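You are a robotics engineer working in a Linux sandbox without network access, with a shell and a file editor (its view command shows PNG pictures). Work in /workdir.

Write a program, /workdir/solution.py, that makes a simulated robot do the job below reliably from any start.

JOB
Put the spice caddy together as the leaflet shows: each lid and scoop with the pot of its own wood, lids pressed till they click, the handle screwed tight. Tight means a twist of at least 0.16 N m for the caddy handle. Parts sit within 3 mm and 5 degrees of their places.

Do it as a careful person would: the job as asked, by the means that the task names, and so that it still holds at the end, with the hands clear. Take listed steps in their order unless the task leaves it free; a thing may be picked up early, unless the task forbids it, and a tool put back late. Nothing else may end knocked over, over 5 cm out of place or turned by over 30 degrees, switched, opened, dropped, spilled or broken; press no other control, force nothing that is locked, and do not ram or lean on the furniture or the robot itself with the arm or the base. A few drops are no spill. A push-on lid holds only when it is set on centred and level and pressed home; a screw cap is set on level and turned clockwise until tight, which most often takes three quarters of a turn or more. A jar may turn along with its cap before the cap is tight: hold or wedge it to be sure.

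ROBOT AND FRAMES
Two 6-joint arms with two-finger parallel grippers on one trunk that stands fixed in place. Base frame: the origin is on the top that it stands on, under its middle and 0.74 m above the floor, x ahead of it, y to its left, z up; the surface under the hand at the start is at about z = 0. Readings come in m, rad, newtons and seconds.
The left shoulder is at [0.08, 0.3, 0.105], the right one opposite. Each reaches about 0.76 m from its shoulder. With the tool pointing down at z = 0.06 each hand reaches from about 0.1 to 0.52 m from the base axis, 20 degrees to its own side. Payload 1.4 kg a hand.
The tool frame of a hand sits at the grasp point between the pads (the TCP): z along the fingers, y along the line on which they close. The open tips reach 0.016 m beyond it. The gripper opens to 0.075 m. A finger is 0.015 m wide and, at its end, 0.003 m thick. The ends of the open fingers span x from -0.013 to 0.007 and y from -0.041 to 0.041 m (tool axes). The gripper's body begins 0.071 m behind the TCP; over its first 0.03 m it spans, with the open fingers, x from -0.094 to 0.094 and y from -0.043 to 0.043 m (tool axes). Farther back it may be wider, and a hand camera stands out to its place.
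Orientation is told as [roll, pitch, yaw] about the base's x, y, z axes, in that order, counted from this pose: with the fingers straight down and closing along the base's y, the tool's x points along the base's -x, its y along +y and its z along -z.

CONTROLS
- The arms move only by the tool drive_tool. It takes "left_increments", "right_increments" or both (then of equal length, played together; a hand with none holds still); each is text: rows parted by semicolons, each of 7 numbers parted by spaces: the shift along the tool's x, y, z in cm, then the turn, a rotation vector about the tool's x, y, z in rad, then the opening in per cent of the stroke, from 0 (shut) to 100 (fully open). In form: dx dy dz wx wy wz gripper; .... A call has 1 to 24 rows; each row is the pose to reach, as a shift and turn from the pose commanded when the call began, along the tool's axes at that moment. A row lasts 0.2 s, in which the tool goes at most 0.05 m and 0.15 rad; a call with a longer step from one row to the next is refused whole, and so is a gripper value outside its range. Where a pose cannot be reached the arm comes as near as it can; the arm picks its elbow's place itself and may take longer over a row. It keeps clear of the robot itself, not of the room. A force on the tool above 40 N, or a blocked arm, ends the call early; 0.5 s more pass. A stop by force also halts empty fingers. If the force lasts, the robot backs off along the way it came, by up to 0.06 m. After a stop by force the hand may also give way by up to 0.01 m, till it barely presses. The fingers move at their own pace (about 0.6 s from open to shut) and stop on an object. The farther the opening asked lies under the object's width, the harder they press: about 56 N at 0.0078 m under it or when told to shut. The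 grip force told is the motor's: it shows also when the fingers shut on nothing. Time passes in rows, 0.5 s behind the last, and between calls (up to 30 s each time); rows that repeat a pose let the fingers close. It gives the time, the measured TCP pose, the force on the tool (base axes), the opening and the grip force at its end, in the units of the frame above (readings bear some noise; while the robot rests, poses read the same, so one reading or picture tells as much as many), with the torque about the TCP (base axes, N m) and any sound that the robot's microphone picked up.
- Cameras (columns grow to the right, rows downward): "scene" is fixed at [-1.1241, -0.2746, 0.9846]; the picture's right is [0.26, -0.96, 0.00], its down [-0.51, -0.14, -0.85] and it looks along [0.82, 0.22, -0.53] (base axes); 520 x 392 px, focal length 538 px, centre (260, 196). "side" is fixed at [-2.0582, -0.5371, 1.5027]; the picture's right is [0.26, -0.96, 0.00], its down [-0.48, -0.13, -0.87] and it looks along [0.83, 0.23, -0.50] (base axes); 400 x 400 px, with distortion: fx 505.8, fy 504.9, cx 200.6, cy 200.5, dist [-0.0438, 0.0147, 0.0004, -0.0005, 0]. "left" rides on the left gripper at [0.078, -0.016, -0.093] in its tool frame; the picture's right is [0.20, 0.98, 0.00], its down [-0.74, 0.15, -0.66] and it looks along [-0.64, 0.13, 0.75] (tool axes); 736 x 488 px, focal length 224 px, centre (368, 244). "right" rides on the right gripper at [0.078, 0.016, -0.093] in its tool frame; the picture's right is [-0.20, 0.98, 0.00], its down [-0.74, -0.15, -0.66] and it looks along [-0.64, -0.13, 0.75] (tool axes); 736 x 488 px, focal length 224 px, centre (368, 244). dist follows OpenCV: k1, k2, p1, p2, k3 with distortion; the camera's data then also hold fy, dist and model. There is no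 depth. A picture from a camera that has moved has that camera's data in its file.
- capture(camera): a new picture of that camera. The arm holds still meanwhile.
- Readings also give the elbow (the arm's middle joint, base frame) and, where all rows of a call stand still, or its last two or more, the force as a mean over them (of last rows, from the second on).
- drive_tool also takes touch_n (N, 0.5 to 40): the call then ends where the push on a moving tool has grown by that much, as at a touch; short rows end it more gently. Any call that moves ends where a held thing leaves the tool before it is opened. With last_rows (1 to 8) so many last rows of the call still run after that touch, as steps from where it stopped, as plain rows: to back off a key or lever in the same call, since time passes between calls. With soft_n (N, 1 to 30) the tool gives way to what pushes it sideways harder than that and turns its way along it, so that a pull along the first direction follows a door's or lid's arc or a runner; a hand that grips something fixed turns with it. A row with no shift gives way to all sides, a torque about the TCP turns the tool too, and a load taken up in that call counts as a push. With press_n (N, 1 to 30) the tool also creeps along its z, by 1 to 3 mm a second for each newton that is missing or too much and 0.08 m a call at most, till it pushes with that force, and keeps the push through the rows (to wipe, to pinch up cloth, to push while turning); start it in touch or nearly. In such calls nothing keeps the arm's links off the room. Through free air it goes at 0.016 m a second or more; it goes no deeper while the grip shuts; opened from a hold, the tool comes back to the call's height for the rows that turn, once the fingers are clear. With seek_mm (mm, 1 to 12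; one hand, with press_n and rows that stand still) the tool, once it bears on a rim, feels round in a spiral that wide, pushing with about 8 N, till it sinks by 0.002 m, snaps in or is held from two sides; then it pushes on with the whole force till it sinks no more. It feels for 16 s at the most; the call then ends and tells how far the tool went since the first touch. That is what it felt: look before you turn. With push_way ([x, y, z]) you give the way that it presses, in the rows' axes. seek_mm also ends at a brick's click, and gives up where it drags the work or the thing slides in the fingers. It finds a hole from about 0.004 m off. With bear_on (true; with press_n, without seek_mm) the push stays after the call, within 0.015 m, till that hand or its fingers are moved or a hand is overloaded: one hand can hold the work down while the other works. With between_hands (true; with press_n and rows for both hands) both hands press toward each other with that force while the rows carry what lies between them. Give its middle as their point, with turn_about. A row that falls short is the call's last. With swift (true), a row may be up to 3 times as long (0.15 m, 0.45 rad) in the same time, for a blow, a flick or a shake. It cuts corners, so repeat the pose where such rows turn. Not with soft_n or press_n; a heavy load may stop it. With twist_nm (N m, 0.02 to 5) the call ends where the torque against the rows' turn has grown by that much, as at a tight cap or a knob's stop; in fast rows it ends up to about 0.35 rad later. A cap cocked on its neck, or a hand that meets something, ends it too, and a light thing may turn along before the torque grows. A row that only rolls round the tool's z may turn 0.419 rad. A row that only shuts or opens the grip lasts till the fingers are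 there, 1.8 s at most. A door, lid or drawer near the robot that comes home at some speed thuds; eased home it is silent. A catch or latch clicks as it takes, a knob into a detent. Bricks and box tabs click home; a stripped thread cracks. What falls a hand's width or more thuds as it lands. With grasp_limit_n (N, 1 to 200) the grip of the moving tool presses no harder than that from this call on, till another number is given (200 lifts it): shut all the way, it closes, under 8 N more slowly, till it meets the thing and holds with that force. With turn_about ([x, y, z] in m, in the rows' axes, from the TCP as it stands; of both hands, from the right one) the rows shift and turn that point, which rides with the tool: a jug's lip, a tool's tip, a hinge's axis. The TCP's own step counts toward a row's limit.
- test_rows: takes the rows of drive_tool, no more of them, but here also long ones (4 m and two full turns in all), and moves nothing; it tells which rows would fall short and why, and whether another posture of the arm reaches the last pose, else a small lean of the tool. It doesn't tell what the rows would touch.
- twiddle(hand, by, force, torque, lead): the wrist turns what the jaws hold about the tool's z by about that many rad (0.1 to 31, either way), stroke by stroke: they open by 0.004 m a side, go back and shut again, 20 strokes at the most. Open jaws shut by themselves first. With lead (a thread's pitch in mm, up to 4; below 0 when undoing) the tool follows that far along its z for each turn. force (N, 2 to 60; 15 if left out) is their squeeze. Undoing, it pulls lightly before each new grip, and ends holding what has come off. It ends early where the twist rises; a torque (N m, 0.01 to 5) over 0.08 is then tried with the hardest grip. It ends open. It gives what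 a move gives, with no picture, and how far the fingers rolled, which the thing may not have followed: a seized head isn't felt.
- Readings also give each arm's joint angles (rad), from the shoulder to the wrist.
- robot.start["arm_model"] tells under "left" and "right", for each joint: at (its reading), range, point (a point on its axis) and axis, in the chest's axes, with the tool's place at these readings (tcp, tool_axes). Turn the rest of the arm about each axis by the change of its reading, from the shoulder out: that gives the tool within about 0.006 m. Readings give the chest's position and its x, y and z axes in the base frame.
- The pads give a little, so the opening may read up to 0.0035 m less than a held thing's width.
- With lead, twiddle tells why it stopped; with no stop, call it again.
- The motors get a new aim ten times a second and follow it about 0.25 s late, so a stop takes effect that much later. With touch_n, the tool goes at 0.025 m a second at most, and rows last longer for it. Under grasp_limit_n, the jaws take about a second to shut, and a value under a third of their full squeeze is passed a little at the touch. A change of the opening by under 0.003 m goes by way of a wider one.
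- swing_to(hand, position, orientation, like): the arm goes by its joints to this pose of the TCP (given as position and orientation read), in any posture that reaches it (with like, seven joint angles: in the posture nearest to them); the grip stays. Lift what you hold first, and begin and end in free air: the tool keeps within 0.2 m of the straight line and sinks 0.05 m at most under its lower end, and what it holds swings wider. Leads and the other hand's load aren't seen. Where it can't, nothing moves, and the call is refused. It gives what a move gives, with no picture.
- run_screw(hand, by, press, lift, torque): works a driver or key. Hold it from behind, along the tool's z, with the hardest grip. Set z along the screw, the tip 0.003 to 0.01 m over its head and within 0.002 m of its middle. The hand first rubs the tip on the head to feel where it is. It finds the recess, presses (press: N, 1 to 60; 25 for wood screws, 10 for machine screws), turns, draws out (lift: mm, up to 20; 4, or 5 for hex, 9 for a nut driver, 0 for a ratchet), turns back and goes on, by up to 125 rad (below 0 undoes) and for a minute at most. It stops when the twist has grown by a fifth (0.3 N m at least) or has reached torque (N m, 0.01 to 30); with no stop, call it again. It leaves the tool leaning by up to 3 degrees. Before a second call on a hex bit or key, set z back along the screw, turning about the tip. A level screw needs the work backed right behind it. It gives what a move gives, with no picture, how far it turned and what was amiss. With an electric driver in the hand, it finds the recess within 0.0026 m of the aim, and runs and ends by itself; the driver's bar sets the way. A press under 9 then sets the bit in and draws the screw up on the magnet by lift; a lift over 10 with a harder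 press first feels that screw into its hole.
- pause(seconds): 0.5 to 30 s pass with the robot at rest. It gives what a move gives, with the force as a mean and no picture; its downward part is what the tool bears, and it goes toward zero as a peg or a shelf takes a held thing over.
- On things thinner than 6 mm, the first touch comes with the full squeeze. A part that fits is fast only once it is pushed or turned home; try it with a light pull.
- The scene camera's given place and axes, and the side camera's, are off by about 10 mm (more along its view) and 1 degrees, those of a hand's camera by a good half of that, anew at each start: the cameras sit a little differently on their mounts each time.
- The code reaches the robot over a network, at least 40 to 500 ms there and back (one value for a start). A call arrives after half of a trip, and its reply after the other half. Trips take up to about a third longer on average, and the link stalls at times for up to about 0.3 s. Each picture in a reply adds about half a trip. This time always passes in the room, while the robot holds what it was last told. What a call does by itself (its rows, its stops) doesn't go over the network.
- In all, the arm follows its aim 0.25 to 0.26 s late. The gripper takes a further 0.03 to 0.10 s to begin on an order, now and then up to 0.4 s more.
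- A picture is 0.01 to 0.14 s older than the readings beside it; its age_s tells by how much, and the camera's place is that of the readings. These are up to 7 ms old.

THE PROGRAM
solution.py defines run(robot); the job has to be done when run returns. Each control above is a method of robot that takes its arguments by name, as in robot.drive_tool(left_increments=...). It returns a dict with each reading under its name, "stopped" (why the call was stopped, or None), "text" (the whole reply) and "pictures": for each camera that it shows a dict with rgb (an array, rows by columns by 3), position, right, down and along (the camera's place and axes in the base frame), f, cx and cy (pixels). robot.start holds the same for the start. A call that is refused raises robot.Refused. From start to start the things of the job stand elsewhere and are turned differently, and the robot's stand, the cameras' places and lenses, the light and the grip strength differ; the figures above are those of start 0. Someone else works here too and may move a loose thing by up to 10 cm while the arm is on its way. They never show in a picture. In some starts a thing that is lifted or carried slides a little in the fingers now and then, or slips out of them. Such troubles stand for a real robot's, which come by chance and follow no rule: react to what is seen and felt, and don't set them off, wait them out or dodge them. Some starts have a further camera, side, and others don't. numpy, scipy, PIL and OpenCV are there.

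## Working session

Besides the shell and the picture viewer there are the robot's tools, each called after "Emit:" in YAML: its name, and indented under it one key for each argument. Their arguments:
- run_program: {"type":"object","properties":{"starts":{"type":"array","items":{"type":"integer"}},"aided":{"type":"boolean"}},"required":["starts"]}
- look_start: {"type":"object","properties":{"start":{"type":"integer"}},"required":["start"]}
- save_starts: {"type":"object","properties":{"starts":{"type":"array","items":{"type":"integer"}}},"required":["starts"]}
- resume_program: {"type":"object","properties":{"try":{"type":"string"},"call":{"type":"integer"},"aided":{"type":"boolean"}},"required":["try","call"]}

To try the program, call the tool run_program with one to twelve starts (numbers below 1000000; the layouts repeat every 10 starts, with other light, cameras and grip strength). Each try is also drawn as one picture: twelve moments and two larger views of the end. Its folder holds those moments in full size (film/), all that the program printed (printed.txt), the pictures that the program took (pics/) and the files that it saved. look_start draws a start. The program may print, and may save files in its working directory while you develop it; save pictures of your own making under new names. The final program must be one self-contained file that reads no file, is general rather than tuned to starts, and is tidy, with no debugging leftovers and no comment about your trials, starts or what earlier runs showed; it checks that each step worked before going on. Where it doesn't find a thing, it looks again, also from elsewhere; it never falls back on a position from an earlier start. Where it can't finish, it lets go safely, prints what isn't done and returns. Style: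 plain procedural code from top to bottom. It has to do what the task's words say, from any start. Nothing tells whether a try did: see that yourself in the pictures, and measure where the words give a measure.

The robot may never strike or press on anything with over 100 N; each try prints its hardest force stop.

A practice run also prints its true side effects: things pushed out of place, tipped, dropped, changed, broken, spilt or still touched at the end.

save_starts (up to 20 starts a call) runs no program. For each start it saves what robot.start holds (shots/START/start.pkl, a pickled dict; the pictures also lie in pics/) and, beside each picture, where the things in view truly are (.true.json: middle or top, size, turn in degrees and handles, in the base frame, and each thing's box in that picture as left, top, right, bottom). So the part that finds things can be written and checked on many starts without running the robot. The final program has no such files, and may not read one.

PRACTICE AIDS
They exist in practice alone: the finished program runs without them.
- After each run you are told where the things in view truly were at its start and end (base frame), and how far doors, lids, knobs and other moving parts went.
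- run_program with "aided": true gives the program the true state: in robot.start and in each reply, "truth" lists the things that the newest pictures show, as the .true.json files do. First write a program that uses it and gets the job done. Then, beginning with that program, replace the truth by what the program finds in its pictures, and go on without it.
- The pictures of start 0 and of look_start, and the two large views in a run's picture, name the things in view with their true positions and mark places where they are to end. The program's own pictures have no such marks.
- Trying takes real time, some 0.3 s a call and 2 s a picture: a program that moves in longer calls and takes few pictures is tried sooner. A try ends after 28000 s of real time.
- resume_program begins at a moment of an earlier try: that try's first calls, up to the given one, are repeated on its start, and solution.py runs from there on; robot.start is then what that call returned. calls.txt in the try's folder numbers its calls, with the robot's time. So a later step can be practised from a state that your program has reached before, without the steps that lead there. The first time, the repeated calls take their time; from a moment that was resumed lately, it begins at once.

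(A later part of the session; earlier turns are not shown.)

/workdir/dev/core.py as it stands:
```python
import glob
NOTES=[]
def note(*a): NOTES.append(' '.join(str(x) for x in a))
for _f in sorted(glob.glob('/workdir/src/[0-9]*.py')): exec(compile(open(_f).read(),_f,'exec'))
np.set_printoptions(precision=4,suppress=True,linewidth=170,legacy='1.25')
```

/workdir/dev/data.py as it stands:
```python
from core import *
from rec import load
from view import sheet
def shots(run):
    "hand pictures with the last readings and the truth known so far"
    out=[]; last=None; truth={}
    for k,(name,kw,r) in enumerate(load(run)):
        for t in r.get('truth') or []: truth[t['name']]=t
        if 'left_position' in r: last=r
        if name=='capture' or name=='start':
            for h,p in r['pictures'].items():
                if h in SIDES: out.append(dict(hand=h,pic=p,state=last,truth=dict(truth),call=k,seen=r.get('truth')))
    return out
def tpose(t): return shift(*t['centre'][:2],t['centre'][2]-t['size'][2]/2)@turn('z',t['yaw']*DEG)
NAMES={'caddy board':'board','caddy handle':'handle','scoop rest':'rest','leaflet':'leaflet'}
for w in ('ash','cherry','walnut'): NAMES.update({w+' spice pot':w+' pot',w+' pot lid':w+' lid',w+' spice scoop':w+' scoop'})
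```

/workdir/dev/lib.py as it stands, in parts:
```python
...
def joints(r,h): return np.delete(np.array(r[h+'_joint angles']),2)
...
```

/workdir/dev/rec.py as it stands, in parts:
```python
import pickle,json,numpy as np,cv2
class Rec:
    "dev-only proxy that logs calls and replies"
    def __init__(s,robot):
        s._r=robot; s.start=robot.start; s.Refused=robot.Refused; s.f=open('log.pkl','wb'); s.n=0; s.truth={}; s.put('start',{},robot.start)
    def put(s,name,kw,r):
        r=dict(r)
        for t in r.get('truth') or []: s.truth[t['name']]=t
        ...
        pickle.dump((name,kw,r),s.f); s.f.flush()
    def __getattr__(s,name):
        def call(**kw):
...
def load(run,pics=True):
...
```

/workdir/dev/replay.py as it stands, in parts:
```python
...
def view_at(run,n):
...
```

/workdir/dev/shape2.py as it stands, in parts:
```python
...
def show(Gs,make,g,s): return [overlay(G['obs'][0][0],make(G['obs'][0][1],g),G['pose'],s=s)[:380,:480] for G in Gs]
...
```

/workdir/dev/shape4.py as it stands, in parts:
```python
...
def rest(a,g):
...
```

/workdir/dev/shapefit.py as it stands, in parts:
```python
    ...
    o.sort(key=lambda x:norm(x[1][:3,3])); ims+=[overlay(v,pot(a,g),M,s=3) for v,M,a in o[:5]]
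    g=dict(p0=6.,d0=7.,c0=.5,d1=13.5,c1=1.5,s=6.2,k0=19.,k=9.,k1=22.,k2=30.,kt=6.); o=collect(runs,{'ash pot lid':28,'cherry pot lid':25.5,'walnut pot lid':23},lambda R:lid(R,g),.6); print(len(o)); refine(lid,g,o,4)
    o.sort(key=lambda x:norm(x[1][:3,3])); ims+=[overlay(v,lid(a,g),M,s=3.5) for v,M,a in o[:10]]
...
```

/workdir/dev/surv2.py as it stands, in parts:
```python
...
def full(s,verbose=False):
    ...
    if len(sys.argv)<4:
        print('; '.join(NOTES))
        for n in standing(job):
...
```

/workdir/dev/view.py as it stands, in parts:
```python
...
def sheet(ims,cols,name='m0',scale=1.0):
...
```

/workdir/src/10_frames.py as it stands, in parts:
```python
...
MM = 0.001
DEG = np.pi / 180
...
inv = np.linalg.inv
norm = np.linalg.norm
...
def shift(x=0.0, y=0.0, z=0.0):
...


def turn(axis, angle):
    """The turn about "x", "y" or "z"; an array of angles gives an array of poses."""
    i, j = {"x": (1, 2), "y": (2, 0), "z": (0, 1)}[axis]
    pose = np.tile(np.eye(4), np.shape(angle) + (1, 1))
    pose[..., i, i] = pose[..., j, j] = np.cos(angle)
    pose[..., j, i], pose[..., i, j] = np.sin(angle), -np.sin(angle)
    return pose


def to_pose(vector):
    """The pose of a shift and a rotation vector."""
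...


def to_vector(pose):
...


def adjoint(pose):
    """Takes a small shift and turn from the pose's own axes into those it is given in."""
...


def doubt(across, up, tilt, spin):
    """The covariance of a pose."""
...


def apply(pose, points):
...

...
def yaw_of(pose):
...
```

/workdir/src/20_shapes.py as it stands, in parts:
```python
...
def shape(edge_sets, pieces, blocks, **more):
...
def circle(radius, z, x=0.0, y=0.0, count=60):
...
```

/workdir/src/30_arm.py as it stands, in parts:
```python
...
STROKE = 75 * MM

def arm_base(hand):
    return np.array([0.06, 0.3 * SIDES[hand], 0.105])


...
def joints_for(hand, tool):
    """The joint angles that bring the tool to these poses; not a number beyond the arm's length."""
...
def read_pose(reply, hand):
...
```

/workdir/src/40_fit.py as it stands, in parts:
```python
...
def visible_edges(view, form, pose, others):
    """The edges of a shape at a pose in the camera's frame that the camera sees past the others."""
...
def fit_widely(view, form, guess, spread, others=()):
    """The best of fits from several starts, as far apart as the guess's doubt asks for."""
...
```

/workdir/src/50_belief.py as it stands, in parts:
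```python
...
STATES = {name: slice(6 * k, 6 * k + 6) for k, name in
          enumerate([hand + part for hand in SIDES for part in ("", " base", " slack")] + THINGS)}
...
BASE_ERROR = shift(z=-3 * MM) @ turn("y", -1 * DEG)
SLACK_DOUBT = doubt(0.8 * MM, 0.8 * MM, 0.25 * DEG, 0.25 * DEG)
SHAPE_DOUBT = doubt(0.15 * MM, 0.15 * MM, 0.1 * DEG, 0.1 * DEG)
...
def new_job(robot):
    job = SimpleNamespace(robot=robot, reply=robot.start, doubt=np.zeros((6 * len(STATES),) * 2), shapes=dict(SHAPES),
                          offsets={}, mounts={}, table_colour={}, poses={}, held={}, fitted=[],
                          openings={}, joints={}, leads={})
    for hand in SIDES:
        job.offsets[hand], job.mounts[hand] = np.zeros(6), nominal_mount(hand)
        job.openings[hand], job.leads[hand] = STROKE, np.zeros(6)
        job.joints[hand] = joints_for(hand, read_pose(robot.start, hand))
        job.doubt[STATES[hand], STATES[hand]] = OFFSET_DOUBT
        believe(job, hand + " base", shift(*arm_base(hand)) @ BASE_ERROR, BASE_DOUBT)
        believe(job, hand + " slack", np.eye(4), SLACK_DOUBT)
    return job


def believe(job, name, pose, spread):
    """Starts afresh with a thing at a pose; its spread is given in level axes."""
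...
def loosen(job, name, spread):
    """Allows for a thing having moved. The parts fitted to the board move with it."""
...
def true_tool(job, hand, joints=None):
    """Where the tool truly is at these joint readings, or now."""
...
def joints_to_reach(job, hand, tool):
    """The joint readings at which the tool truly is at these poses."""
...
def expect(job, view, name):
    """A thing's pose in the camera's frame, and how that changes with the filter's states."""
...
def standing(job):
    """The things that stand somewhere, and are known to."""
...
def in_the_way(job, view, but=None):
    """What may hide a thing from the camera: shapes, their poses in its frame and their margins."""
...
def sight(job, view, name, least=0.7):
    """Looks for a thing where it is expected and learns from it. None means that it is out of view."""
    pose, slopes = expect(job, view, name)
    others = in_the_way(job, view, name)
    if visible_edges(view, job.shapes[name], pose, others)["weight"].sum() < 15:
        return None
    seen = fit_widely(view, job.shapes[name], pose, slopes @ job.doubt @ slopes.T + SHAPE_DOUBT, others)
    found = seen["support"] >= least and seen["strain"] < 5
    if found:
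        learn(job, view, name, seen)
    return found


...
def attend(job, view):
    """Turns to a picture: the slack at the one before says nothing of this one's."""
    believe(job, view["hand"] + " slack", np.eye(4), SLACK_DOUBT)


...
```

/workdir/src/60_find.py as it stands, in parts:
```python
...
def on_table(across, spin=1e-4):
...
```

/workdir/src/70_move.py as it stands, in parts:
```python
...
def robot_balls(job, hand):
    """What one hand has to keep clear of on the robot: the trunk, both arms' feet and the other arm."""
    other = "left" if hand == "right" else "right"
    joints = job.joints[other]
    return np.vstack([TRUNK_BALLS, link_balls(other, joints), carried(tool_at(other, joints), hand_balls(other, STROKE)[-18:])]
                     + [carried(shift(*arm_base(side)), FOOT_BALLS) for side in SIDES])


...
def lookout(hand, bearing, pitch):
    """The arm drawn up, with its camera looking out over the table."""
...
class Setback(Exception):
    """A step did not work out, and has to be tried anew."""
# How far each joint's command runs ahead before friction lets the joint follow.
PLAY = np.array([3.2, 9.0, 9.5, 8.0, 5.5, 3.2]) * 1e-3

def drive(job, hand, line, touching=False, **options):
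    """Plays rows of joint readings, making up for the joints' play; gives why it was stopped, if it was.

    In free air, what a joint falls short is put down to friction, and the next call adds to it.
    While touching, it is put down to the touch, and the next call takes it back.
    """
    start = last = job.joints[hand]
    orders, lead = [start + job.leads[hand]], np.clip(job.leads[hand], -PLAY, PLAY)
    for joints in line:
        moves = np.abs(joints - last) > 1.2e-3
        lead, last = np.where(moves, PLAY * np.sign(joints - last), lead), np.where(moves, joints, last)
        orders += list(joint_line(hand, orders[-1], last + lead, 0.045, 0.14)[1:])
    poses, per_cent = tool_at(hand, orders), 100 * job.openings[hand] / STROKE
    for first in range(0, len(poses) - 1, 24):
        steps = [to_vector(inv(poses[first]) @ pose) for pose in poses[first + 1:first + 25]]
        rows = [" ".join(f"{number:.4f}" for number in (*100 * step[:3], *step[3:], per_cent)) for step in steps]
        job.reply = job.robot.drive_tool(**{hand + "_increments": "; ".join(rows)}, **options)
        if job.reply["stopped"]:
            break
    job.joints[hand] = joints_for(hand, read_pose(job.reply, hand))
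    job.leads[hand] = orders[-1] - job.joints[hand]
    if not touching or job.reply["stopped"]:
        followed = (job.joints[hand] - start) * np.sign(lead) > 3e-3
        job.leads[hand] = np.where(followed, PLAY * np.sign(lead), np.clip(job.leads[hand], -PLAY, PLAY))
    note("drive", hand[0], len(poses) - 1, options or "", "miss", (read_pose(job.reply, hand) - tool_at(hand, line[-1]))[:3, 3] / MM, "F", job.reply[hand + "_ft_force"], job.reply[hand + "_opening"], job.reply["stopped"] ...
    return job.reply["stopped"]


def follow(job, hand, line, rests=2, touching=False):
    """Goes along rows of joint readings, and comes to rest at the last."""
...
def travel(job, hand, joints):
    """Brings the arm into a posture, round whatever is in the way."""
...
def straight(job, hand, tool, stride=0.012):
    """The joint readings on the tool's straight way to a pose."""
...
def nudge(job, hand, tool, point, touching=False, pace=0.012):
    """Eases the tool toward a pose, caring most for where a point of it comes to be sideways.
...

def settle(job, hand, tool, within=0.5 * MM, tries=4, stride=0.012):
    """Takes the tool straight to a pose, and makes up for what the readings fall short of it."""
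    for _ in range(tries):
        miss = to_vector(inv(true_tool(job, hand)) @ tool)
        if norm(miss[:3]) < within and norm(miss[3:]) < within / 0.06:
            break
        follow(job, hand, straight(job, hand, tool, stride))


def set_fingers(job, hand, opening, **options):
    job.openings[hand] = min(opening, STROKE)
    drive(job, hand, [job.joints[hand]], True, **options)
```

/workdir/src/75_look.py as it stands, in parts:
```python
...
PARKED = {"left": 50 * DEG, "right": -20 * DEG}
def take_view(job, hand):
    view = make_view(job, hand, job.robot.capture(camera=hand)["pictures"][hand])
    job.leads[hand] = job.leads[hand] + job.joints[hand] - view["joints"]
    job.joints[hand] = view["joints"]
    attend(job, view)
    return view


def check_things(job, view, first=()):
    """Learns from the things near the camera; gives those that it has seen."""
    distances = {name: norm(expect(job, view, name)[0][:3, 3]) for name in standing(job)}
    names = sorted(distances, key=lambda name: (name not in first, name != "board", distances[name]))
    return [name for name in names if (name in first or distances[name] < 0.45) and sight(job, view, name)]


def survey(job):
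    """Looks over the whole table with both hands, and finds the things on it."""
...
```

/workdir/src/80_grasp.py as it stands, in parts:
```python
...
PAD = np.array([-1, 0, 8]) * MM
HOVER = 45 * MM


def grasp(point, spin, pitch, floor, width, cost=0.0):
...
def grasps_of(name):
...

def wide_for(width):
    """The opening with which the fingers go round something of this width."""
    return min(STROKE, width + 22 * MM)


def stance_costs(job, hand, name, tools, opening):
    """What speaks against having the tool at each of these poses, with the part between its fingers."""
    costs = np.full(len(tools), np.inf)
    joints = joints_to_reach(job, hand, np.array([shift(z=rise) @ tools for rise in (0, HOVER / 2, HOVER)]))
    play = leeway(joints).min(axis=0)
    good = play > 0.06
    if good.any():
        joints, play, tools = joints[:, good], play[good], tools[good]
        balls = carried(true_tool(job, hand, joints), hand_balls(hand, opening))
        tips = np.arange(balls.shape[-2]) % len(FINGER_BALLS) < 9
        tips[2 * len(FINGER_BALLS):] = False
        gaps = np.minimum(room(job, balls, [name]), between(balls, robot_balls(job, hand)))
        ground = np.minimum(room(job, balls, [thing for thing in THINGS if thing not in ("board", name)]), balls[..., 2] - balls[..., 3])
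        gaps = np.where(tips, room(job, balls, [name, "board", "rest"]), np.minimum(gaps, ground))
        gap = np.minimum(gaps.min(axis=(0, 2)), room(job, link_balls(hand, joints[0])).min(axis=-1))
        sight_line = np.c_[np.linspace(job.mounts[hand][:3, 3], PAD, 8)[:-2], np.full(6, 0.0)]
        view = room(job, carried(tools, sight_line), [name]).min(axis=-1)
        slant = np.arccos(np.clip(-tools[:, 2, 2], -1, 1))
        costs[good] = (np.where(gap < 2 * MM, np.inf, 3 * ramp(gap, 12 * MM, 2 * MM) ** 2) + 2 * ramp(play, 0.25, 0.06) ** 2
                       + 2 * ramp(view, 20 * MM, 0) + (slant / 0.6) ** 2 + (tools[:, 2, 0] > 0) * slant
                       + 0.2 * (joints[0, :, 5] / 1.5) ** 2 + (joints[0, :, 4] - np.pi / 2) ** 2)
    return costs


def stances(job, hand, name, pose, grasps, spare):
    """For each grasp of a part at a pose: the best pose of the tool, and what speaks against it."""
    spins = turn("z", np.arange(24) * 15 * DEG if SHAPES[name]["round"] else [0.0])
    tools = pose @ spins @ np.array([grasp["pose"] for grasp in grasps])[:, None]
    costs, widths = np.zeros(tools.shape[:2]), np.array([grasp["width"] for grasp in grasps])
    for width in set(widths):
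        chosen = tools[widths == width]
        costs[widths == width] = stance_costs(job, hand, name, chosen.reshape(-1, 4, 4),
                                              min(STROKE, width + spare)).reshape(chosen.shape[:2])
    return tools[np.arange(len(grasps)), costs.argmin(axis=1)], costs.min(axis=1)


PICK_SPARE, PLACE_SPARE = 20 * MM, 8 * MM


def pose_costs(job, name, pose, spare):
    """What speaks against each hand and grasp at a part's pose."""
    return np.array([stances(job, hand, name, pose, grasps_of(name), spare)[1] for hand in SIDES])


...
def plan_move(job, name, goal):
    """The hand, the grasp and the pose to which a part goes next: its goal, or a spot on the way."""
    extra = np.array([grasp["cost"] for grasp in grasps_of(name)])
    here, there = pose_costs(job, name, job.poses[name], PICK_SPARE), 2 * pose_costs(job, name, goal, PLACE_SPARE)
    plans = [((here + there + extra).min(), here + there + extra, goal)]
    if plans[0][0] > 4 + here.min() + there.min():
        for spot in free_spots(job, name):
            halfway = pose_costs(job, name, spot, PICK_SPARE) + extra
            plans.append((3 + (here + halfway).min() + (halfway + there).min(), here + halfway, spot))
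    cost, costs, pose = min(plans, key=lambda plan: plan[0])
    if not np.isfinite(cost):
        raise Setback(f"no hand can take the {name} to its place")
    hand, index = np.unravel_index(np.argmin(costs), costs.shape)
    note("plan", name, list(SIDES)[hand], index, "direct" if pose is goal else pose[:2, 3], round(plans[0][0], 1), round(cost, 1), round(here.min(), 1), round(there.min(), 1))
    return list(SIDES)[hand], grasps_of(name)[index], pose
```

View /workdir/pics/m0.png

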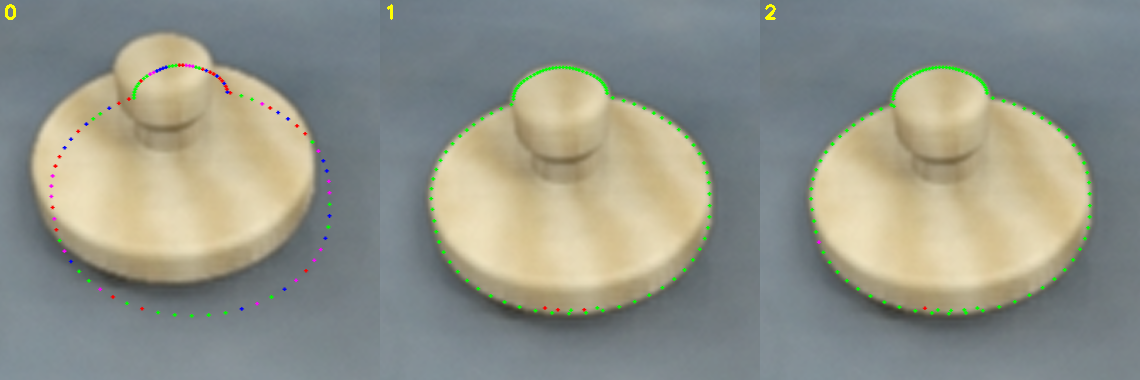

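```bash
cd /workdir; python - <<'E'
import re
def sub(f,a,b):
    s=open(f).read(); assert a in s,(f,a); open(f,'w').write(s.replace(a,b))
f='src/50_belief.py'
sub(f,'SLACK_DOUBT = doubt(0.8 * MM, 0.8 * MM, 0.25 * DEG, 0.25 * DEG)','SLACK_DOUBT = doubt(2.5 * MM, 3.5 * MM, 0.5 * DEG, 0.4 * DEG)\nSLACK_JITTER = doubt(0.5 * MM, 0.5 * MM, 0.15 * DEG, 0.15 * DEG)')
sub(f,'''    """Turns to a picture: the slack at the one before says nothing of this one's."""
    believe(job, view["hand"] + " slack", np.eye(4), SLACK_DOUBT)
''','''    """Turns to a picture: the more the arm's posture differs from the last one, the less its slack is known."""
    hand = view["hand"]
    name, change = hand + " slack", (view["joints"] - job.attended[hand]) * [0.4, 1, 1, 0.5, 0.7, 0.4]
    kept, state = np.exp(-change @ change / 2), STATES[name]
    job.poses[name], job.attended[hand] = to_pose(kept * to_vector(job.poses[name])), view["joints"]
    job.doubt[state, :] *= kept
    job.doubt[:, state] *= kept
    job.doubt[state, state] += (1 - kept ** 2) * SLACK_DOUBT + SLACK_JITTER
''')
sub(f,'openings={}, joints={}, leads={})','openings={}, joints={}, leads={}, attended={})')
sub(f,'job.joints[hand] = joints_for(hand, read_pose(robot.start, hand))','job.joints[hand] = job.attended[hand] = joints_for(hand, read_pose(robot.start, hand))')
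sub(f,'''    found = seen["support"] >= least and seen["strain"] < 5
''','''    found = seen["support"] >= least and seen["strain"] < 5
    note("   see", name, round(seen["support"], 2), round(seen["count"]), round(seen.get("strain", 0), 1), to_vector(inv(pose) @ seen["pose"]) / [MM, MM, MM, DEG, DEG, DEG])
''')
f='src/70_move.py'
sub(f,'PLAY = np.array([3.2, 9.0, 9.5, 8.0, 5.5, 3.2]) * 1e-3','PLAY = np.array([2.3, 6.3, 6.7, 5.6, 3.9, 2.3]) * 1e-3')
s=open(f).read(); i=s.index('def settle('); j=s.index('def set_fingers'); open(f,'w').write(s[:i]+s[j:])
sub('src/75_look.py','''    attend(job, view)
    return view
''','''    attend(job, view)
    note("VIEW")
    return view
''')
E
cat > dev/devrun.py <<'E'
"dev helpers: logging, checkpoints"
import core
from core import *
from rec import Rec
import pickle,os,traceback,gzip,time
def start(robot,ck=None):
    robot=Rec(robot); f=open('notes.txt','w'); box=[]
    def note(*a):
        if a[0] in('VIEW','STEP') and box: checkpoint(box[0])
        if a[0]=='VIEW': return
        with np.printoptions(precision=1):
            f.write('%d %s\n'%(robot.n+robot.n0,' '.join(str(round(x,4) if isinstance(x,float) else x) for x in a))); f.flush()
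    core.note=note; robot.n0=0
    if ck:
        job=pickle.load(gzip.open(glob.glob(f'/workdir/runs/{ck[0]}*')[0]+f'/ck{ck[1]}.pkl.gz','rb')); robot.n0=ck[1]; job.robot=robot; job.shapes=dict(SHAPES)
    else: job=new_job(robot)
    open('n0.txt','w').write(str(robot.n0)); box.append(job)
    return job
def checkpoint(job,tag=''):
    r,s,p=job.robot,job.shapes,job.reply; job.robot=job.shapes=None; job.reply={k:v for k,v in p.items() if k!='pictures'}
    with gzip.open(f'ck{r.n+r.n0}.pkl.gz','wb',compresslevel=1) as f: pickle.dump(job,f)
    job.robot,job.shapes,job.reply=r,s,p
    if tag: core.note('CHECKPOINT',tag)
def say(*a): core.note(*a)
def told(job): return job.reply['text'].split('chest axes')[1][60:].replace('\n','|')
def truth(job,*names): 
    t=job.robot.truth; return str([(t[n]['centre'],t[n]['yaw'],t[n]['tilt']) for n in names if n in t])
E
cd dev; export OMP_NUM_THREADS=1 OPENBLAS_NUM_THREADS=1; sed -i "s/print('; '.join(NOTES))/print('; '.join(x for x in NOTES if 'see' not in x))/" surv2.py; (python surv2.py 20 21 22 23 24 > a.txt &  python surv2.py 25 26 27 28 29 > b.txt; wait); cat a.txt b.txt
```

```text
20 [-0.4  0.5 -0.1  1.9 -0.7  1. ] [-0.  -0.  -0.1 -0.6 -0.5  0.3] 55.0 missing ['rest', 'ash scoop', 'walnut scoop']
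     0 6 8 6 5 3 2 2 3 1 | 0.89 0.91 0.88 0.94 0.99 0.93 0.92 0.73 | 8/0 10/0 5/0 5/1 7/0 8/0 3/3 8/1 0/1 5/0
21 [-0.3  0.5 -0.1  1.6 -1.3 -2. ] [-0.1  0.2 -0.3 -0.1 -0.1  1.8] 32.4 missing []
     0 5 1 2 1 1 2 3 1 3 0 2 1 | 0.98 0.97 0.98 0.9 0.9 0.97 1.0 0.88 0.85 0.84 | 8/1 11/0 6/0 6/0 6/0 2/2 5/0 6/3 5/2 6/0 5/1 4/1 4/0
22 [ 0.   0.7 -0.4 -0.8 -0.4 -0.5] [-0.3  0.7 -0.1  4.6  0.3  2.3] 31.7 missing []
     0 4 2 1 2 1 2 5 2 3 3 2 4 | 1.0 1.0 0.93 1.0 0.94 0.88 0.89 0.98 0.99 1.0 | 7/0 9/1 7/0 5/0 6/0 6/0 7/0 2/2 3/5 5/3 3/1 2/2 4/2
23 [-0.3  0.5 -0.3 -1.6 -1.8 -3.9] [-0.4  0.1 -0.4  3.4 -0.7  2.3] 36.6 missing []
     0 5 2 3 2 2 1 5 1 2 2 1 2 | 0.89 0.81 0.93 0.92 0.87 0.87 0.98 1.0 0.98 0.76 | 11/0 9/0 5/0 6/0 5/2 4/3 5/1 1/1 2/1 5/0 4/2 6/1 4/0
24 [-0.2  0.  -0.3  0.6 -2.6 -4.4] [-0.1  0.7  0.   1.2  1.1 -1.1] 20.3 missing []
     0 4 4 3 3 5 2 3 2 6 6 2 4 | 0.92 0.94 0.95 0.82 0.98 0.85 0.83 0.96 1.0 0.76 | 10/0 8/3 6/0 5/0 6/0 7/0 5/0 6/2 5/3 2/0 5/1 3/1 7/0
25 [ 0.1  0.3  0.1 -0.8  0.8 -1.6] [-0.4  0.5 -0.   1.2 -1.  -4.6] 42.2 missing []
     0 4 2 1 2 1 2 1 1 1 1 0 2 | 0.99 0.91 1.0 0.9 1.0 0.99 0.82 0.93 0.84 0.75 | 10/0 8/1 7/0 4/0 5/1 5/0 5/0 5/0 6/1 8/0 5/1 3/3 4/0
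26 [ 0.1  0.3 -0.2  0.5  0.5 -1.1] [-0.3  0.2  0.   4.8 -0.6 -4.9] 37.5 missing []
     0 4 2 1 2 2 1 5 3 3 1 2 210 | 0.86 0.97 0.93 0.98 0.96 1.0 0.91 0.94 0.98 0.75 | 7/0 9/1 6/0 3/0 6/0 6/0 5/0 2/2 6/1 7/1 2/1 4/0 0/3
27 [ 0.  -0.1 -0.3 -0.1 -1.  -1.1] [ 0.1  0.1 -0.2 -1.1  1.8 -2.5] 40.3 missing []
     0 4 2 2 2 2 2 2 1 0 3 1 2 | 1.0 0.92 0.9 0.94 0.84 0.95 0.94 0.85 0.84 0.62 | 9/0 9/0 6/0 4/0 6/0 6/0 4/0 7/2 3/2 7/0 6/1 3/2 4/0
28 [ 0.2  0.3 -0.1 -0.7 -0.1 -0.9] [-0.   0.3 -0.   0.3  0.6 -1. ] 29.8 missing []
     0 5 2 3 2 2 2 3 2 2 1 2 17 | 0.83 0.98 1.0 0.93 0.8 0.89 0.99 0.98 0.65 0.71 | 10/0 8/1 5/0 7/0 4/3 5/1 7/0 2/1 3/3 3/0 7/0 3/2 0/2
29 [-0.4  0.5 -0.   1.4 -1.5 -1.3] [-0.5  0.3  0.1  2.6 -1.4 -3.4] 18.2 missing []
     0 5 2 3 1 3 2 1 1 2 4 3 1 | 1.0 0.86 0.94 0.98 0.95 0.87 1.0 0.82 0.83 0.85 | 7/0 9/0 6/0 7/0 4/0 4/0 7/0 5/1 5/2 7/0 2/3 1/4 4/0
```

```bash
cd /workdir; cat > src/90_job.py <<'E'


# ---------------------------------------------------------------- picking up and putting down

# How far a part is let into its place, or over it.
ENTRY = {"handle": 14 * MM, "pot": 8 * MM, "lid": 4.5 * MM, "scoop": 12 * MM}
HELD_DOUBT = np.diag(np.square([3 * MM, 0.7 * MM, 3 * MM, 2 * DEG, 6 * DEG, 2 * DEG]))


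def park(job, hand):
    joints = lookout(hand, PARKED[hand], 10 * DEG)
    if np.abs(job.joints[hand] - joints).max() > 0.15:
        travel(job, hand, joints)


def spin_doubt(name, spin):
    return 1e-4 if SHAPES[name]["round"] else spin


def look_at(job, hand, name):
    """Takes a picture of a thing that may have been moved, and learns from all that it shows."""
    view = take_view(job, hand)
    for across in (1.5 * MM, 10 * MM):
        loosen(job, name, on_table(across, spin_doubt(name, across / 0.08)))
        if sight(job, view, name):
            check_things(job, view, but=name)
            return view
    raise Setback(f"the {name} is not where it was")


def pick(job, hand, name, grasp):
    """Takes a part up, and lifts it clear."""
    park(job, other_hand(hand))
    tool = stances(job, hand, name, job.poses[name], [grasp], True)[0][0]
    hold = inv(job.poses[name]) @ tool
    job.openings[hand] = min(STROKE, grasp["width"] + PICK_SPARE)
    travel(job, hand, joints_to_reach(job, hand, drawn_up(tool, HOVER)))
    for rises in ((30, 18), (8, 0)):
        look_at(job, hand, name)
        for rise in rises:
            nudge(job, hand, drawn_up(job.poses[name] @ hold, rise * MM), PAD)
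    note("at grasp", to_vector(inv(job.poses[name] @ hold) @ true_tool(job, hand)) / [MM, MM, MM, DEG, DEG, DEG])
    set_fingers(job, hand, 0)
    pose = inv(true_tool(job, hand)) @ job.poses.pop(name)
    job.held[hand] = {"name": name, "pose": shift(y=-apply(pose @ hold, PAD)[1]) @ pose}
    note("gripped", name, job.reply[hand + "_opening"], grasp["width"], job.reply[hand + "_finger_force"])
    follow(job, hand, straight(job, hand, drawn_up(true_tool(job, hand), HOVER)))
    measure_held(job, take_view(job, hand), True)


def measure_held(job, view, afresh=False):
    """Finds how the part lies in the fingers. It is taken to lie as before unless the picture clearly says otherwise."""
    hand = view["hand"]
    held = job.held[hand]
    form, guess, fingers = SHAPES[held["name"]], inv(job.mounts[hand]) @ held["pose"], in_the_way(job, view)[:1]
    lever = adjoint(inv(held["pose"]) @ shift(*PAD))
    spread = lever @ HELD_DOUBT @ lever.T
    seen = fit(view, form, guess, spread / 100, fingers, (2, 2))
    note("   held tight", round(seen["support"], 2), round(seen["count"]), to_vector(inv(guess) @ seen["pose"]) / [MM, MM, MM, DEG, DEG, DEG])
    if afresh or seen["support"] < 0.9:
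        moved = fit_widely(view, form, guess, spread, fingers)
        note("   held wide", round(moved["support"], 2), round(moved["count"]), to_vector(inv(guess) @ moved["pose"]) / [MM, MM, MM, DEG, DEG, DEG])
        if moved["support"] > seen["support"] + (0 if afresh else 0.1):
            seen = moved
    if seen["support"] < 0.5:
        raise Setback(f"the {held['name']} is not to be seen in the fingers")
    held["pose"] = job.mounts[hand] @ seen["pose"]


def held_pose(job, hand):
    return true_tool(job, hand) @ job.held[hand]["pose"]


def ease_to(job, hand, pose, touching=False):
    """Eases the held part toward a pose."""
    held = job.held[hand]["pose"]
    nudge(job, hand, pose @ inv(held), held[:3, 3], touching)


def carry(job, hand, pose, rise):
    """Carries the held part to above a pose; gives that pose, turned as it suits the arm if the part is round."""
    held = job.held[hand]
    grasp = {"pose": inv(held["pose"]), "width": job.reply[hand + "_opening"]}
    tools, costs = stances(job, hand, held["name"], pose, [grasp], False)
    if not np.isfinite(costs[0]):
        raise Setback(f"the {held['name']} cannot be put down as it is held")
    travel(job, hand, joints_to_reach(job, hand, raised(tools[0], rise)))
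    return tools[0] @ held["pose"]


def line_up(job, hand, name):
    """Brings the held part to just above its place on the board; gives its pose in that place."""
    entry = ENTRY[SHAPES[name]["kind"]]
    place = inv(job.poses["board"]) @ carry(job, hand, job.poses["board"] @ PLACES[name], entry + 25 * MM)
    for rises in ((18, 12), (7, 3), (10, 6, 3), (10, 6, 3)):
        measure_held(job, look_at(job, hand, "board"))
        seat = job.poses["board"] @ place
        for rise in rises:
            ease_to(job, hand, raised(seat, entry + rise * MM))
        miss = to_vector(inv(seat) @ held_pose(job, hand))
        note("line up", miss / [MM, MM, MM, DEG, DEG, DEG])
        if rises[-1] == 3 and norm(miss[:2]) < 1 * MM:
            break
    return seat


def lower(job, hand, seat, depth):
    """Lowers the held part onto its seat, aiming a little deeper; gives how far above the seat it has come to rest."""
    follow(job, hand, straight(job, hand, raised(seat, -depth) @ inv(job.held[hand]["pose"]), 4 * MM), touching=True)
    miss = to_vector(inv(seat) @ held_pose(job, hand))
    note("lowered", miss / [MM, MM, MM, DEG, DEG, DEG])
    return miss[2]


def let_go(job, hand, pose):
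    """Stops pressing, opens the fingers a little, and rises clear of the part."""
    name = job.held.pop(hand)["name"]
    believe(job, name, pose, doubt(1.5 * MM, 1.5 * MM, 2 * DEG, spin_doubt(name, 3 * DEG)))
    relax(job, hand)
    set_fingers(job, hand, job.reply[hand + "_opening"] + PLACE_SPARE)
    follow(job, hand, straight(job, hand, raised(true_tool(job, hand), HOVER)))


def put_aside(job, hand, spot):
    """Stands the held part on the table."""
    spot = carry(job, hand, spot, 25 * MM)
    view = take_view(job, hand)
    measure_held(job, view)
    check_things(job, view)
    lower(job, hand, spot, 5 * MM)
    pose = held_pose(job, hand)
    let_go(job, hand, shift(*pose[:2, 3]) @ shift(*-spot[:2, 3]) @ spot)
E
python - <<'E'
def sub(f,a,b):
    s=open(f).read(); assert a in s,(f,a); open(f,'w').write(s.replace(a,b))
sub('src/10_frames.py','def turn(axis','''def raised(pose, rise):
    return shift(z=rise) @ pose


def turn(axis''')
sub('src/30_arm.py','def arm_base(','''def other_hand(hand):
    return "left" if hand == "right" else "right"


def arm_base(''')
sub('src/70_move.py','other = "left" if hand == "right" else "right"','other = other_hand(hand)')
sub('src/70_move.py','def set_fingers','''def relax(job, hand):
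    """Takes back the part of the command that presses on something."""
    drive(job, hand, [job.joints[hand]] * 2, True)


def set_fingers''')
sub('src/75_look.py','''def check_things(job, view, first=()):
    """Learns from the things near the camera; gives those that it has seen."""
    distances = {name: norm(expect(job, view, name)[0][:3, 3]) for name in standing(job)}
    names = sorted(distances, key=lambda name: (name not in first, name != "board", distances[name]))
    return [name for name in names if (name in first or distances[name] < 0.45) and sight(job, view, name)]
''','''def check_things(job, view, but=None):
    """Learns from the things near the camera; gives those that it has seen."""
    distances = {name: norm(expect(job, view, name)[0][:3, 3]) for name in standing(job) if name != but}
    names = sorted(distances, key=lambda name: (name != "board", distances[name]))
    return [name for name in names if distances[name] < 0.45 and sight(job, view, name)]
''')
f='src/80_grasp.py'
sub(f,'''def wide_for(width):
    """The opening with which the fingers go round something of this width."""
    return min(STROKE, width + 22 * MM)
''','''def drawn_up(tool, rise):
    """The tool raised, and drawn back a little the way that its fingers point."""
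    return shift(-0.6 * rise * tool[..., 0, 2], -0.6 * rise * tool[..., 1, 2], rise) @ tool
''')
sub(f,'def stance_costs(job, hand, name, tools, opening):','def stance_costs(job, hand, name, tools, width, picking):')
sub(f,'''    costs = np.full(len(tools), np.inf)
    joints = joints_to_reach(job, hand, np.array([shift(z=rise) @ tools for rise in (0, HOVER / 2, HOVER)]))
''','''    costs, opening = np.full(len(tools), np.inf), min(STROKE, width + (PICK_SPARE if picking else PLACE_SPARE))
    way = [(drawn_up if picking else raised)(tools, rise) for rise in (0, HOVER / 2, HOVER)]
    joints = joints_to_reach(job, hand, np.array(way))
''')
sub(f,'def stances(job, hand, name, pose, grasps, spare):','def stances(job, hand, name, pose, grasps, picking):')
sub(f,'''chosen.reshape(-1, 4, 4),
                                              min(STROKE, width + spare)).reshape(chosen.shape[:2])''','chosen.reshape(-1, 4, 4), width, picking).reshape(chosen.shape[:2])')
sub(f,'''PICK_SPARE, PLACE_SPARE = 20 * MM, 8 * MM


''','')
sub(f,'HOVER = 45 * MM\n','HOVER = 45 * MM\nPICK_SPARE, PLACE_SPARE = 20 * MM, 8 * MM\n')
sub(f,'def pose_costs(job, name, pose, spare):','def pose_costs(job, name, pose, picking):')
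sub(f,'grasps_of(name), spare)','grasps_of(name), picking)')
sub(f,'job.poses[name], PICK_SPARE), 2 * pose_costs(job, name, goal, PLACE_SPARE)','job.poses[name], True), 2 * pose_costs(job, name, goal, False)')
sub(f,'pose_costs(job, name, spot, PICK_SPARE)','pose_costs(job, name, spot, True)')
E
cat > solution.py <<'E'
import sys; sys.path.insert(0,'/workdir/dev')
from devrun import *
def run(robot):
    job=start(robot); survey(job)
    for name in ['ash pot','cherry pot','walnut pot','ash lid']:
        for k in range(3):
            say('STEP',name)
            goal=job.poses['board']@PLACES[name]
            hand,grasp,spot=plan_move(job,name,goal); pick(job,hand,name,grasp)
            if spot is goal: break
            put_aside(job,hand,spot)
        seat=line_up(job,hand,name); say('STEP','lined')
        if 'lid' in name: return
        lower(job,hand,seat,3*MM); let_go(job,hand,seat); job.fitted.append(name); look_at(job,hand,'board')
E
```

```text
(no output)
```

Emit:
run_program:
  starts: [31]
  aided: true

```text
start 31: the program ran to its end; ended at 226 s after 117 calls; force stops 0; side effects: caddy ash lid is still touched; picture: runs/013_start31/film.png
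truly, at the start (base frame, m): caddy board middle [0.357, 0.199, 0.017], turned -91.0 degrees; ash spice pot middle [0.333, 0.426, 0.025], turned 156.0 degrees; ash spice scoop middle [0.17, -0.025, 0.007], turned -119.0 degrees; cherry spice pot middle [0.16, 0.487, 0.025], turned -161.0 degrees; cherry spice scoop middle [0.285, -0.256, 0.007], turned 140.0 degrees; walnut spice pot middle [0.215, 0.631, 0.025], turned 115.0 degrees; walnut spice scoop middle [0.223, 0.132, 0.007], turned 122.0 degrees; ash pot lid middle [0.564, -0.063, 0.016], turned -101.0 degrees; cherry pot lid middle [0.384, 0.013, 0.016], turned 116.0 degrees; walnut pot lid middle [0.488, -0.27, 0.016], turned -142.0 degrees; caddy handle middle [0.385, 0.544, 0.056], turned -165.0 degrees; leaflet middle [0.571, 0.304, 0.133], turned -92.0 degrees; oiled scoop middle [0.341, -0.543, 0.024], turned 0.0 degrees; scoop rest middle [0.266, -0.08, 0.007], turned -90.0 degrees; oiled scoop middle [0.341, -0.634, 0.024], turned 0.0 degrees; oiled scoop rest middle [0.336, -0.635, 0.007], turned -90.0 degrees
truly, at the end (base frame, m): caddy board middle [0.357, 0.199, 0.017], turned -91.0 degrees; ash spice pot middle [0.404, 0.278, 0.036], turned 125.0 degrees; ash spice scoop middle [0.17, -0.025, 0.007], turned -119.0 degrees; cherry spice pot middle [0.403, 0.198, 0.036], turned 94.0 degrees; cherry spice scoop middle [0.285, -0.256, 0.007], turned 140.0 degrees; walnut spice pot middle [0.403, 0.118, 0.036], turned 25.0 degrees; walnut spice scoop middle [0.223, 0.132, 0.007], turned 122.0 degrees; ash pot lid middle [0.405, 0.279, 0.082], turned -72.0 degrees; cherry pot lid middle [0.384, 0.013, 0.016], turned 116.0 degrees; walnut pot lid middle [0.488, -0.27, 0.016], turned -142.0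 degrees; caddy handle middle [0.385, 0.544, 0.056], turned -165.0 degrees; leaflet middle [0.571, 0.304, 0.133], turned -92.0 degrees; oiled spoon middle [0.158, -0.531, 0.02], turned 0.0 degrees; oiled scoop middle [0.341, -0.543, 0.024], turned 0.0 degrees; oiled spoon middle [0.158, -0.6, 0.02], turned 0.0 degrees; oiled spoon rest middle [0.162, -0.635, 0.007], turned -90.0 degrees
```

```bash
cd /workdir; grep -v "drive\|  see\|blob\|found\|travel" runs/013_start31/notes.txt | cut -c1-150; grep "see" runs/013_start31/notes.txt | awk '$1>30' | grep "see board\|see ash lid\|see ash pot" | cut -c1-100 | head -40
```

```text
24 STEP ash pot
24 plan ash pot left 3 direct 0.2 0.2 0.2 0.0
32 at grasp [-0.2 -0.2 -0.3 -0.3 -0.2 -0. ]
33 gripped ash pot 0.0542 0.056 55.8
35    held tight 0.94 120 [ 0.   0.  -0.1  0.  -0.  -0. ]
35    held wide 0.94 120 [ 0.   0.1 -0.2  0.  -0.  -0. ]
37    held tight 0.98 124 [ 0. -0.  0. -0.  0.  0.]
39 line up [ 0.1  0.2 21.3 -0.7  1.8  0. ]
40    held tight 0.95 121 [-0. -0.  0. -0. -0.  0.]
42 line up [ 0.  -0.3 10.3 -0.   0.1 -0.1]
42 STEP lined
43 lowered [ 0.7 -0.4 -0.3  0.2 -0.2 -0.1]
47 STEP cherry pot
47 plan cherry pot left 3 direct 0.2 0.2 0.1 0.1
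54 at grasp [-0.8  0.  -0.5  0.2 -0.  -0.1]
55 gripped cherry pot 0.0497 0.051 54.9
57    held tight 0.94 119 [ 0.1  0.2  0.   0.1 -0.1 -0. ]
57    held wide 0.91 117 [ 0.2  0.4  0.2  1.2 -0.5 -0.3]
59    held tight 0.93 118 [-0.1 -0.1  0.  -0.1  0.1 -0. ]
61 line up [-0.7 -1.8 23.3 -1.2  0.1  0. ]
62    held tight 0.91 116 [-0. -0.  0. -0.  0. -0.]
64 line up [ 0.2  2.5  9.1 -0.2 -0.3 -0.1]
65    held tight 0.88 112 [-0.  -0.   0.  -0.1  0.  -0. ]
65    held wide 0.8 108 [-1.  -4.9  3.1 -1.3  1.1  0.3]
68 line up [ 1.  -1.3 12.8  0.4 -0.7 -0. ]
69    held tight 0.82 105 [ 0. -0. -0. -0. -0.  0.]
69    held wide 0.81 108 [-2.1 -2.6  2.   0.1  2.4  0.4]
72 line up [ 0.4  0.7 13.6  1.  -0.4  0. ]
72 STEP lined
73 lowered [-0.1 -0.5 -0.4  0.2  0.   0.2]
77 STEP walnut pot
77 plan walnut pot left 4 direct 0.3 0.3 0.1 0.2
84 at grasp [-0.3  0.2  0.6  0.1 -0.3 -0.3]
85 gripped walnut pot 0.0444 0.046 54.8
87    held tight 0.98 120 [-0.1  0.  -0.   0.3 -0.1  0. ]
87    held wide 0.98 120 [-0.2  0.1 -0.   0.4  0.   0. ]
90    held tight 0.98 120 [-0.1 -0.1  0.  -0.1  0.1  0. ]
92 line up [-1.2  0.2 19.8  0.3  0.2  0. ]
93    held tight 0.93 114 [-0.   0.   0.   0.1  0.   0. ]
95 line up [-0.3 -0.1 10.8  0.6 -0.4 -0. ]
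95 STEP lined
96 lowered [ 0.9  0.2  2.2  0.4 -0.4 -0.2]
100 STEP ash lid
100 plan ash lid left 7 direct 3.7 3.7 0.8 0.2
107 at grasp [-1.3  0.6 -1.9 -0.8  0.3 -0. ]
108 gripped ash lid 0.0174 0.0184 55.2
110    held tight 0.86 59 [0.1 0.1 0.6 0.4 0.4 0. ]
110    held wide 0.76 52 [ 0.2  0.3  0.9  1.1  1.8 -0.1]
112    held tight 0.77 54 [-0.1  0.2  0.1  0.2  0.1  0. ]
112    held wide 0.87 60 [-0.3  0.6  0.2  0.   0.1 -0.1]
114 line up [ 0.6  0.2 18.  -0.3 -0.  -0.2]
115    held tight 0.84 59 [-0.   0.1  0.1  0.1  0.1 -0. ]
115    held wide 0.85 59 [ 0.3  0.2  0.   0.3 -0.1 -0.1]
117 line up [ 0.3 -0.1  8.9  0.   0.1 -0.1]
117 STEP lined
37    see board 0.99 250 0.7 [ 0.4 -0.9  0.6 -0.1 -0.1 -0.1]
37    see ash lid 0.55 27 1.7 [-1.6 -2.1 -0.4  0.   0.2 -0.1]
40    see board 0.99 249 0.5 [ 0.3 -0.1  0.2 -0.1 -0.1  0. ]
40    see ash lid 0.67 24 1.9 [-1.9 -2.  -0.6  0.   0.1 -0.1]
47    see board 0.99 235 0.6 [ 0.2  0.4  0.3  0.  -0.   0.1]
47    see ash pot 0.93 104 0.3 [-0.2 -0.6 -0.2  0.2 -0.3 -0. ]
47    see ash lid 0.75 52 2.0 [-1.1 -2.  -1.1  0.2  0.2 -0. ]
59    see board 0.98 219 0.5 [ 0.6  0.1  1.   0.1 -0.  -0. ]
59    see ash pot 0.95 114 0.4 [ 0.  -0.  -0.   0.1  0.1  0. ]
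62    see board 0.97 217 0.9 [ 1.1 -0.5 -0.2 -0.1 -0.1 -0.1]
62    see ash pot 0.97 116 0.5 [-0.  -0.1 -0.1 -0.   0.1  0. ]
65    see board 0.99 202 0.6 [ 0.3  0.2  0.1  0.1 -0.1 -0. ]
65    see ash pot 0.97 118 0.4 [-0.1 -0.  -0.1  0.   0.   0. ]
69    see board 0.98 200 0.7 [-0.4  0.1 -0.4  0.   0.1  0.1]
69    see ash pot 0.94 114 0.5 [-0.  -0.1 -0.1 -0.   0.1  0. ]
77    see board 0.99 203 1.0 [-0.6 -0.6  0.7 -0.   0.1 -0.1]
77    see ash pot 0.97 114 0.6 [ 0.1 -0.   0.2  0.1 -0.  -0. ]
90    see board 1.0 71 0.5 [-0.7  0.5 -0.2 -0.  -0.1  0.2]
90    see ash pot 0.91 52 0.5 [ 0.1  0.  -0.1 -0.1  0.1 -0.1]
93    see board 1.0 69 0.7 [ 0.8  0.1 -0.3 -0.1 -0.  -0. ]
93    see ash pot 0.94 46 0.3 [ 0.   0.  -0.  -0.1  0.  -0. ]
100    see board 1.0 50 0.7 [ 0.8 -0.7  0.   0.  -0.  -0.2]
100    see ash pot 0.9 61 0.1 [-0.  0. -0. -0. -0.  0.]
102    see ash lid 0.99 84 1.3 [ 0.3 -1.6  3.1 -0.   0.1 -0. ]
105    see ash lid 0.83 70 0.9 [ 0.4  0.7 -0.1  0.1  0.3 -0. ]
112    see board 0.97 36 0.9 [-1.   2.7 -1.4 -0.1  0.2  0.3]
112    see ash pot 0.91 106 0.5 [ 0.   0.2 -0.3 -0.1 -0.2 -0.1]
115    see board 0.8 24 3.0 [ 0.7  4.1  0.9  0.3 -0.  -0.5]
115    see ash pot 0.94 69 5.0 [-3.3 -1.4 -0.8 -0.1 -0.5  0.3]
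```

```bash
cd /workdir/dev; export OMP_NUM_THREADS=1 OPENBLAS_NUM_THREADS=1; cat > show.py <<'E'
"python show.py run call[,name,name] ... : picture with the believed edges before learning, after a fit (name!)"
from replay import *
def draw(job,v,names,crop=True):
    s=2 if crop else 1; im=cv2.resize((255*(v['rgb']/255)**.75).astype(np.uint8),None,fx=s,fy=s,interpolation=cv2.INTER_CUBIC); h=v['hand']
    for n in names:
        if h in job.held and job.held[h]['name']==n: P=inv(job.mounts[h])@job.held[h]['pose']; oth=in_the_way(job,v)[:1]; c=(0,255,255)
        elif n in job.poses: P=expect(job,v,n)[0]; oth=in_the_way(job,v,n); c=(0,255,0)
        else: continue
        for q in visible_edges(v,SHAPES[n],P,oth)['pixels']: cv2.circle(im,(int((q[0]+.5)*s*16-8),int((q[1]+.5)*s*16-8)),12,c,-1,cv2.LINE_AA,4)
    im=im[::-1,::-1]
    return (im[200:860,400:1060] if crop else im).copy()
if __name__=='__main__':
    ims=[]; crop='w' not in sys.argv
    for a in sys.argv[2:]:
        if a=='w': continue
        job,v=view_at(sys.argv[1],int(a)); ims.append(draw(job,v,THINGS,crop))
    sheet(ims,2)
E
python show.py 013 112 115
```

```text
(no output)
```

View /workdir/pics/m0.png

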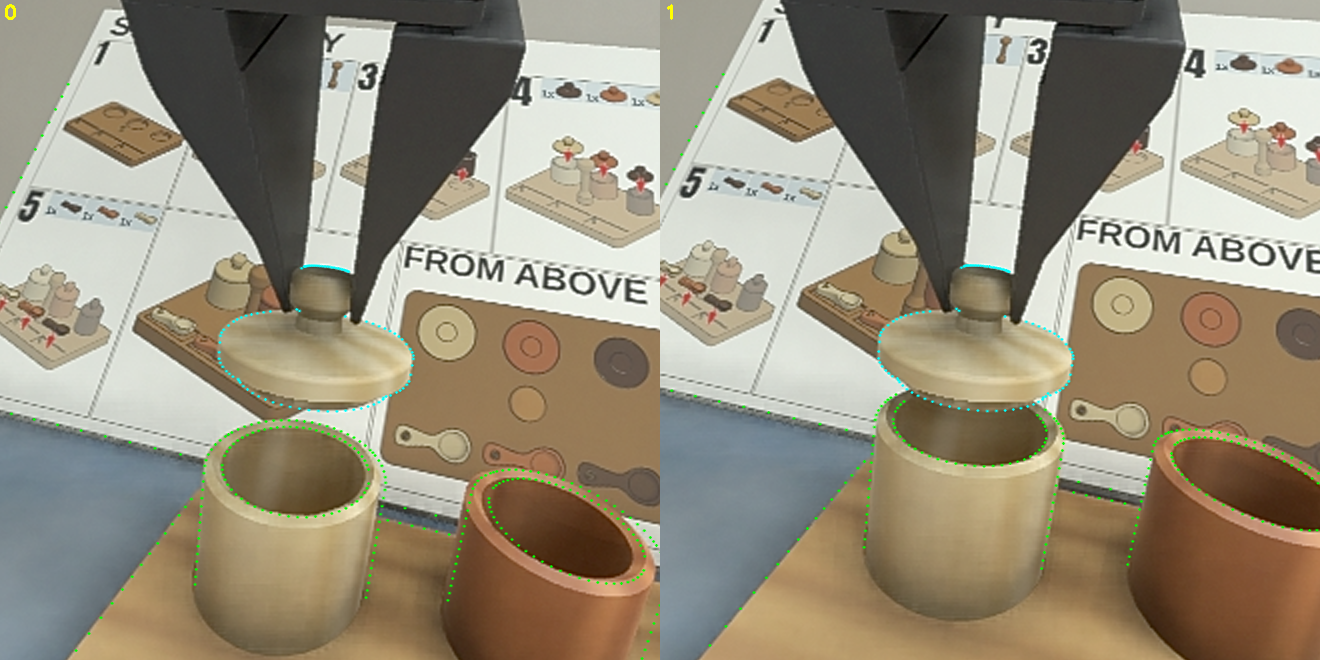

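```bash
cd /workdir; cat > solution.py <<'E'
import sys; sys.path.insert(0,'/workdir/dev')
from devrun import *
def run(robot):
    job=start(robot,('013',117)); h='left'; name='ash lid'
    look_at(job,h,'ash pot'); measure_held(job,take_view(job,h))
    P=held_pose(job,h); seat=job.poses['ash pot']@shift(z=45.5*MM); seat=seat@turn('z',yaw_of(inv(seat)@P))
    for r in (7,5): ease_to(job,h,raised(seat,r*MM))
    for d in (0,3,6,10,15,20,25,30,36):
        z=lower(job,h,seat,d*MM); say(d,'mean',job.reply[h+'_mean force'],told(job)); take_view(job,h); say(truth(job,'ash pot lid','ash spice pot','caddy board'))
        if 'click' in job.reply['text']: break
    print(job.reply['text'])
    let_go(job,h,seat); look_at(job,h,'ash lid'); say(truth(job,'ash pot lid','ash spice pot','caddy board'))
E
```

```text
(no output)
```

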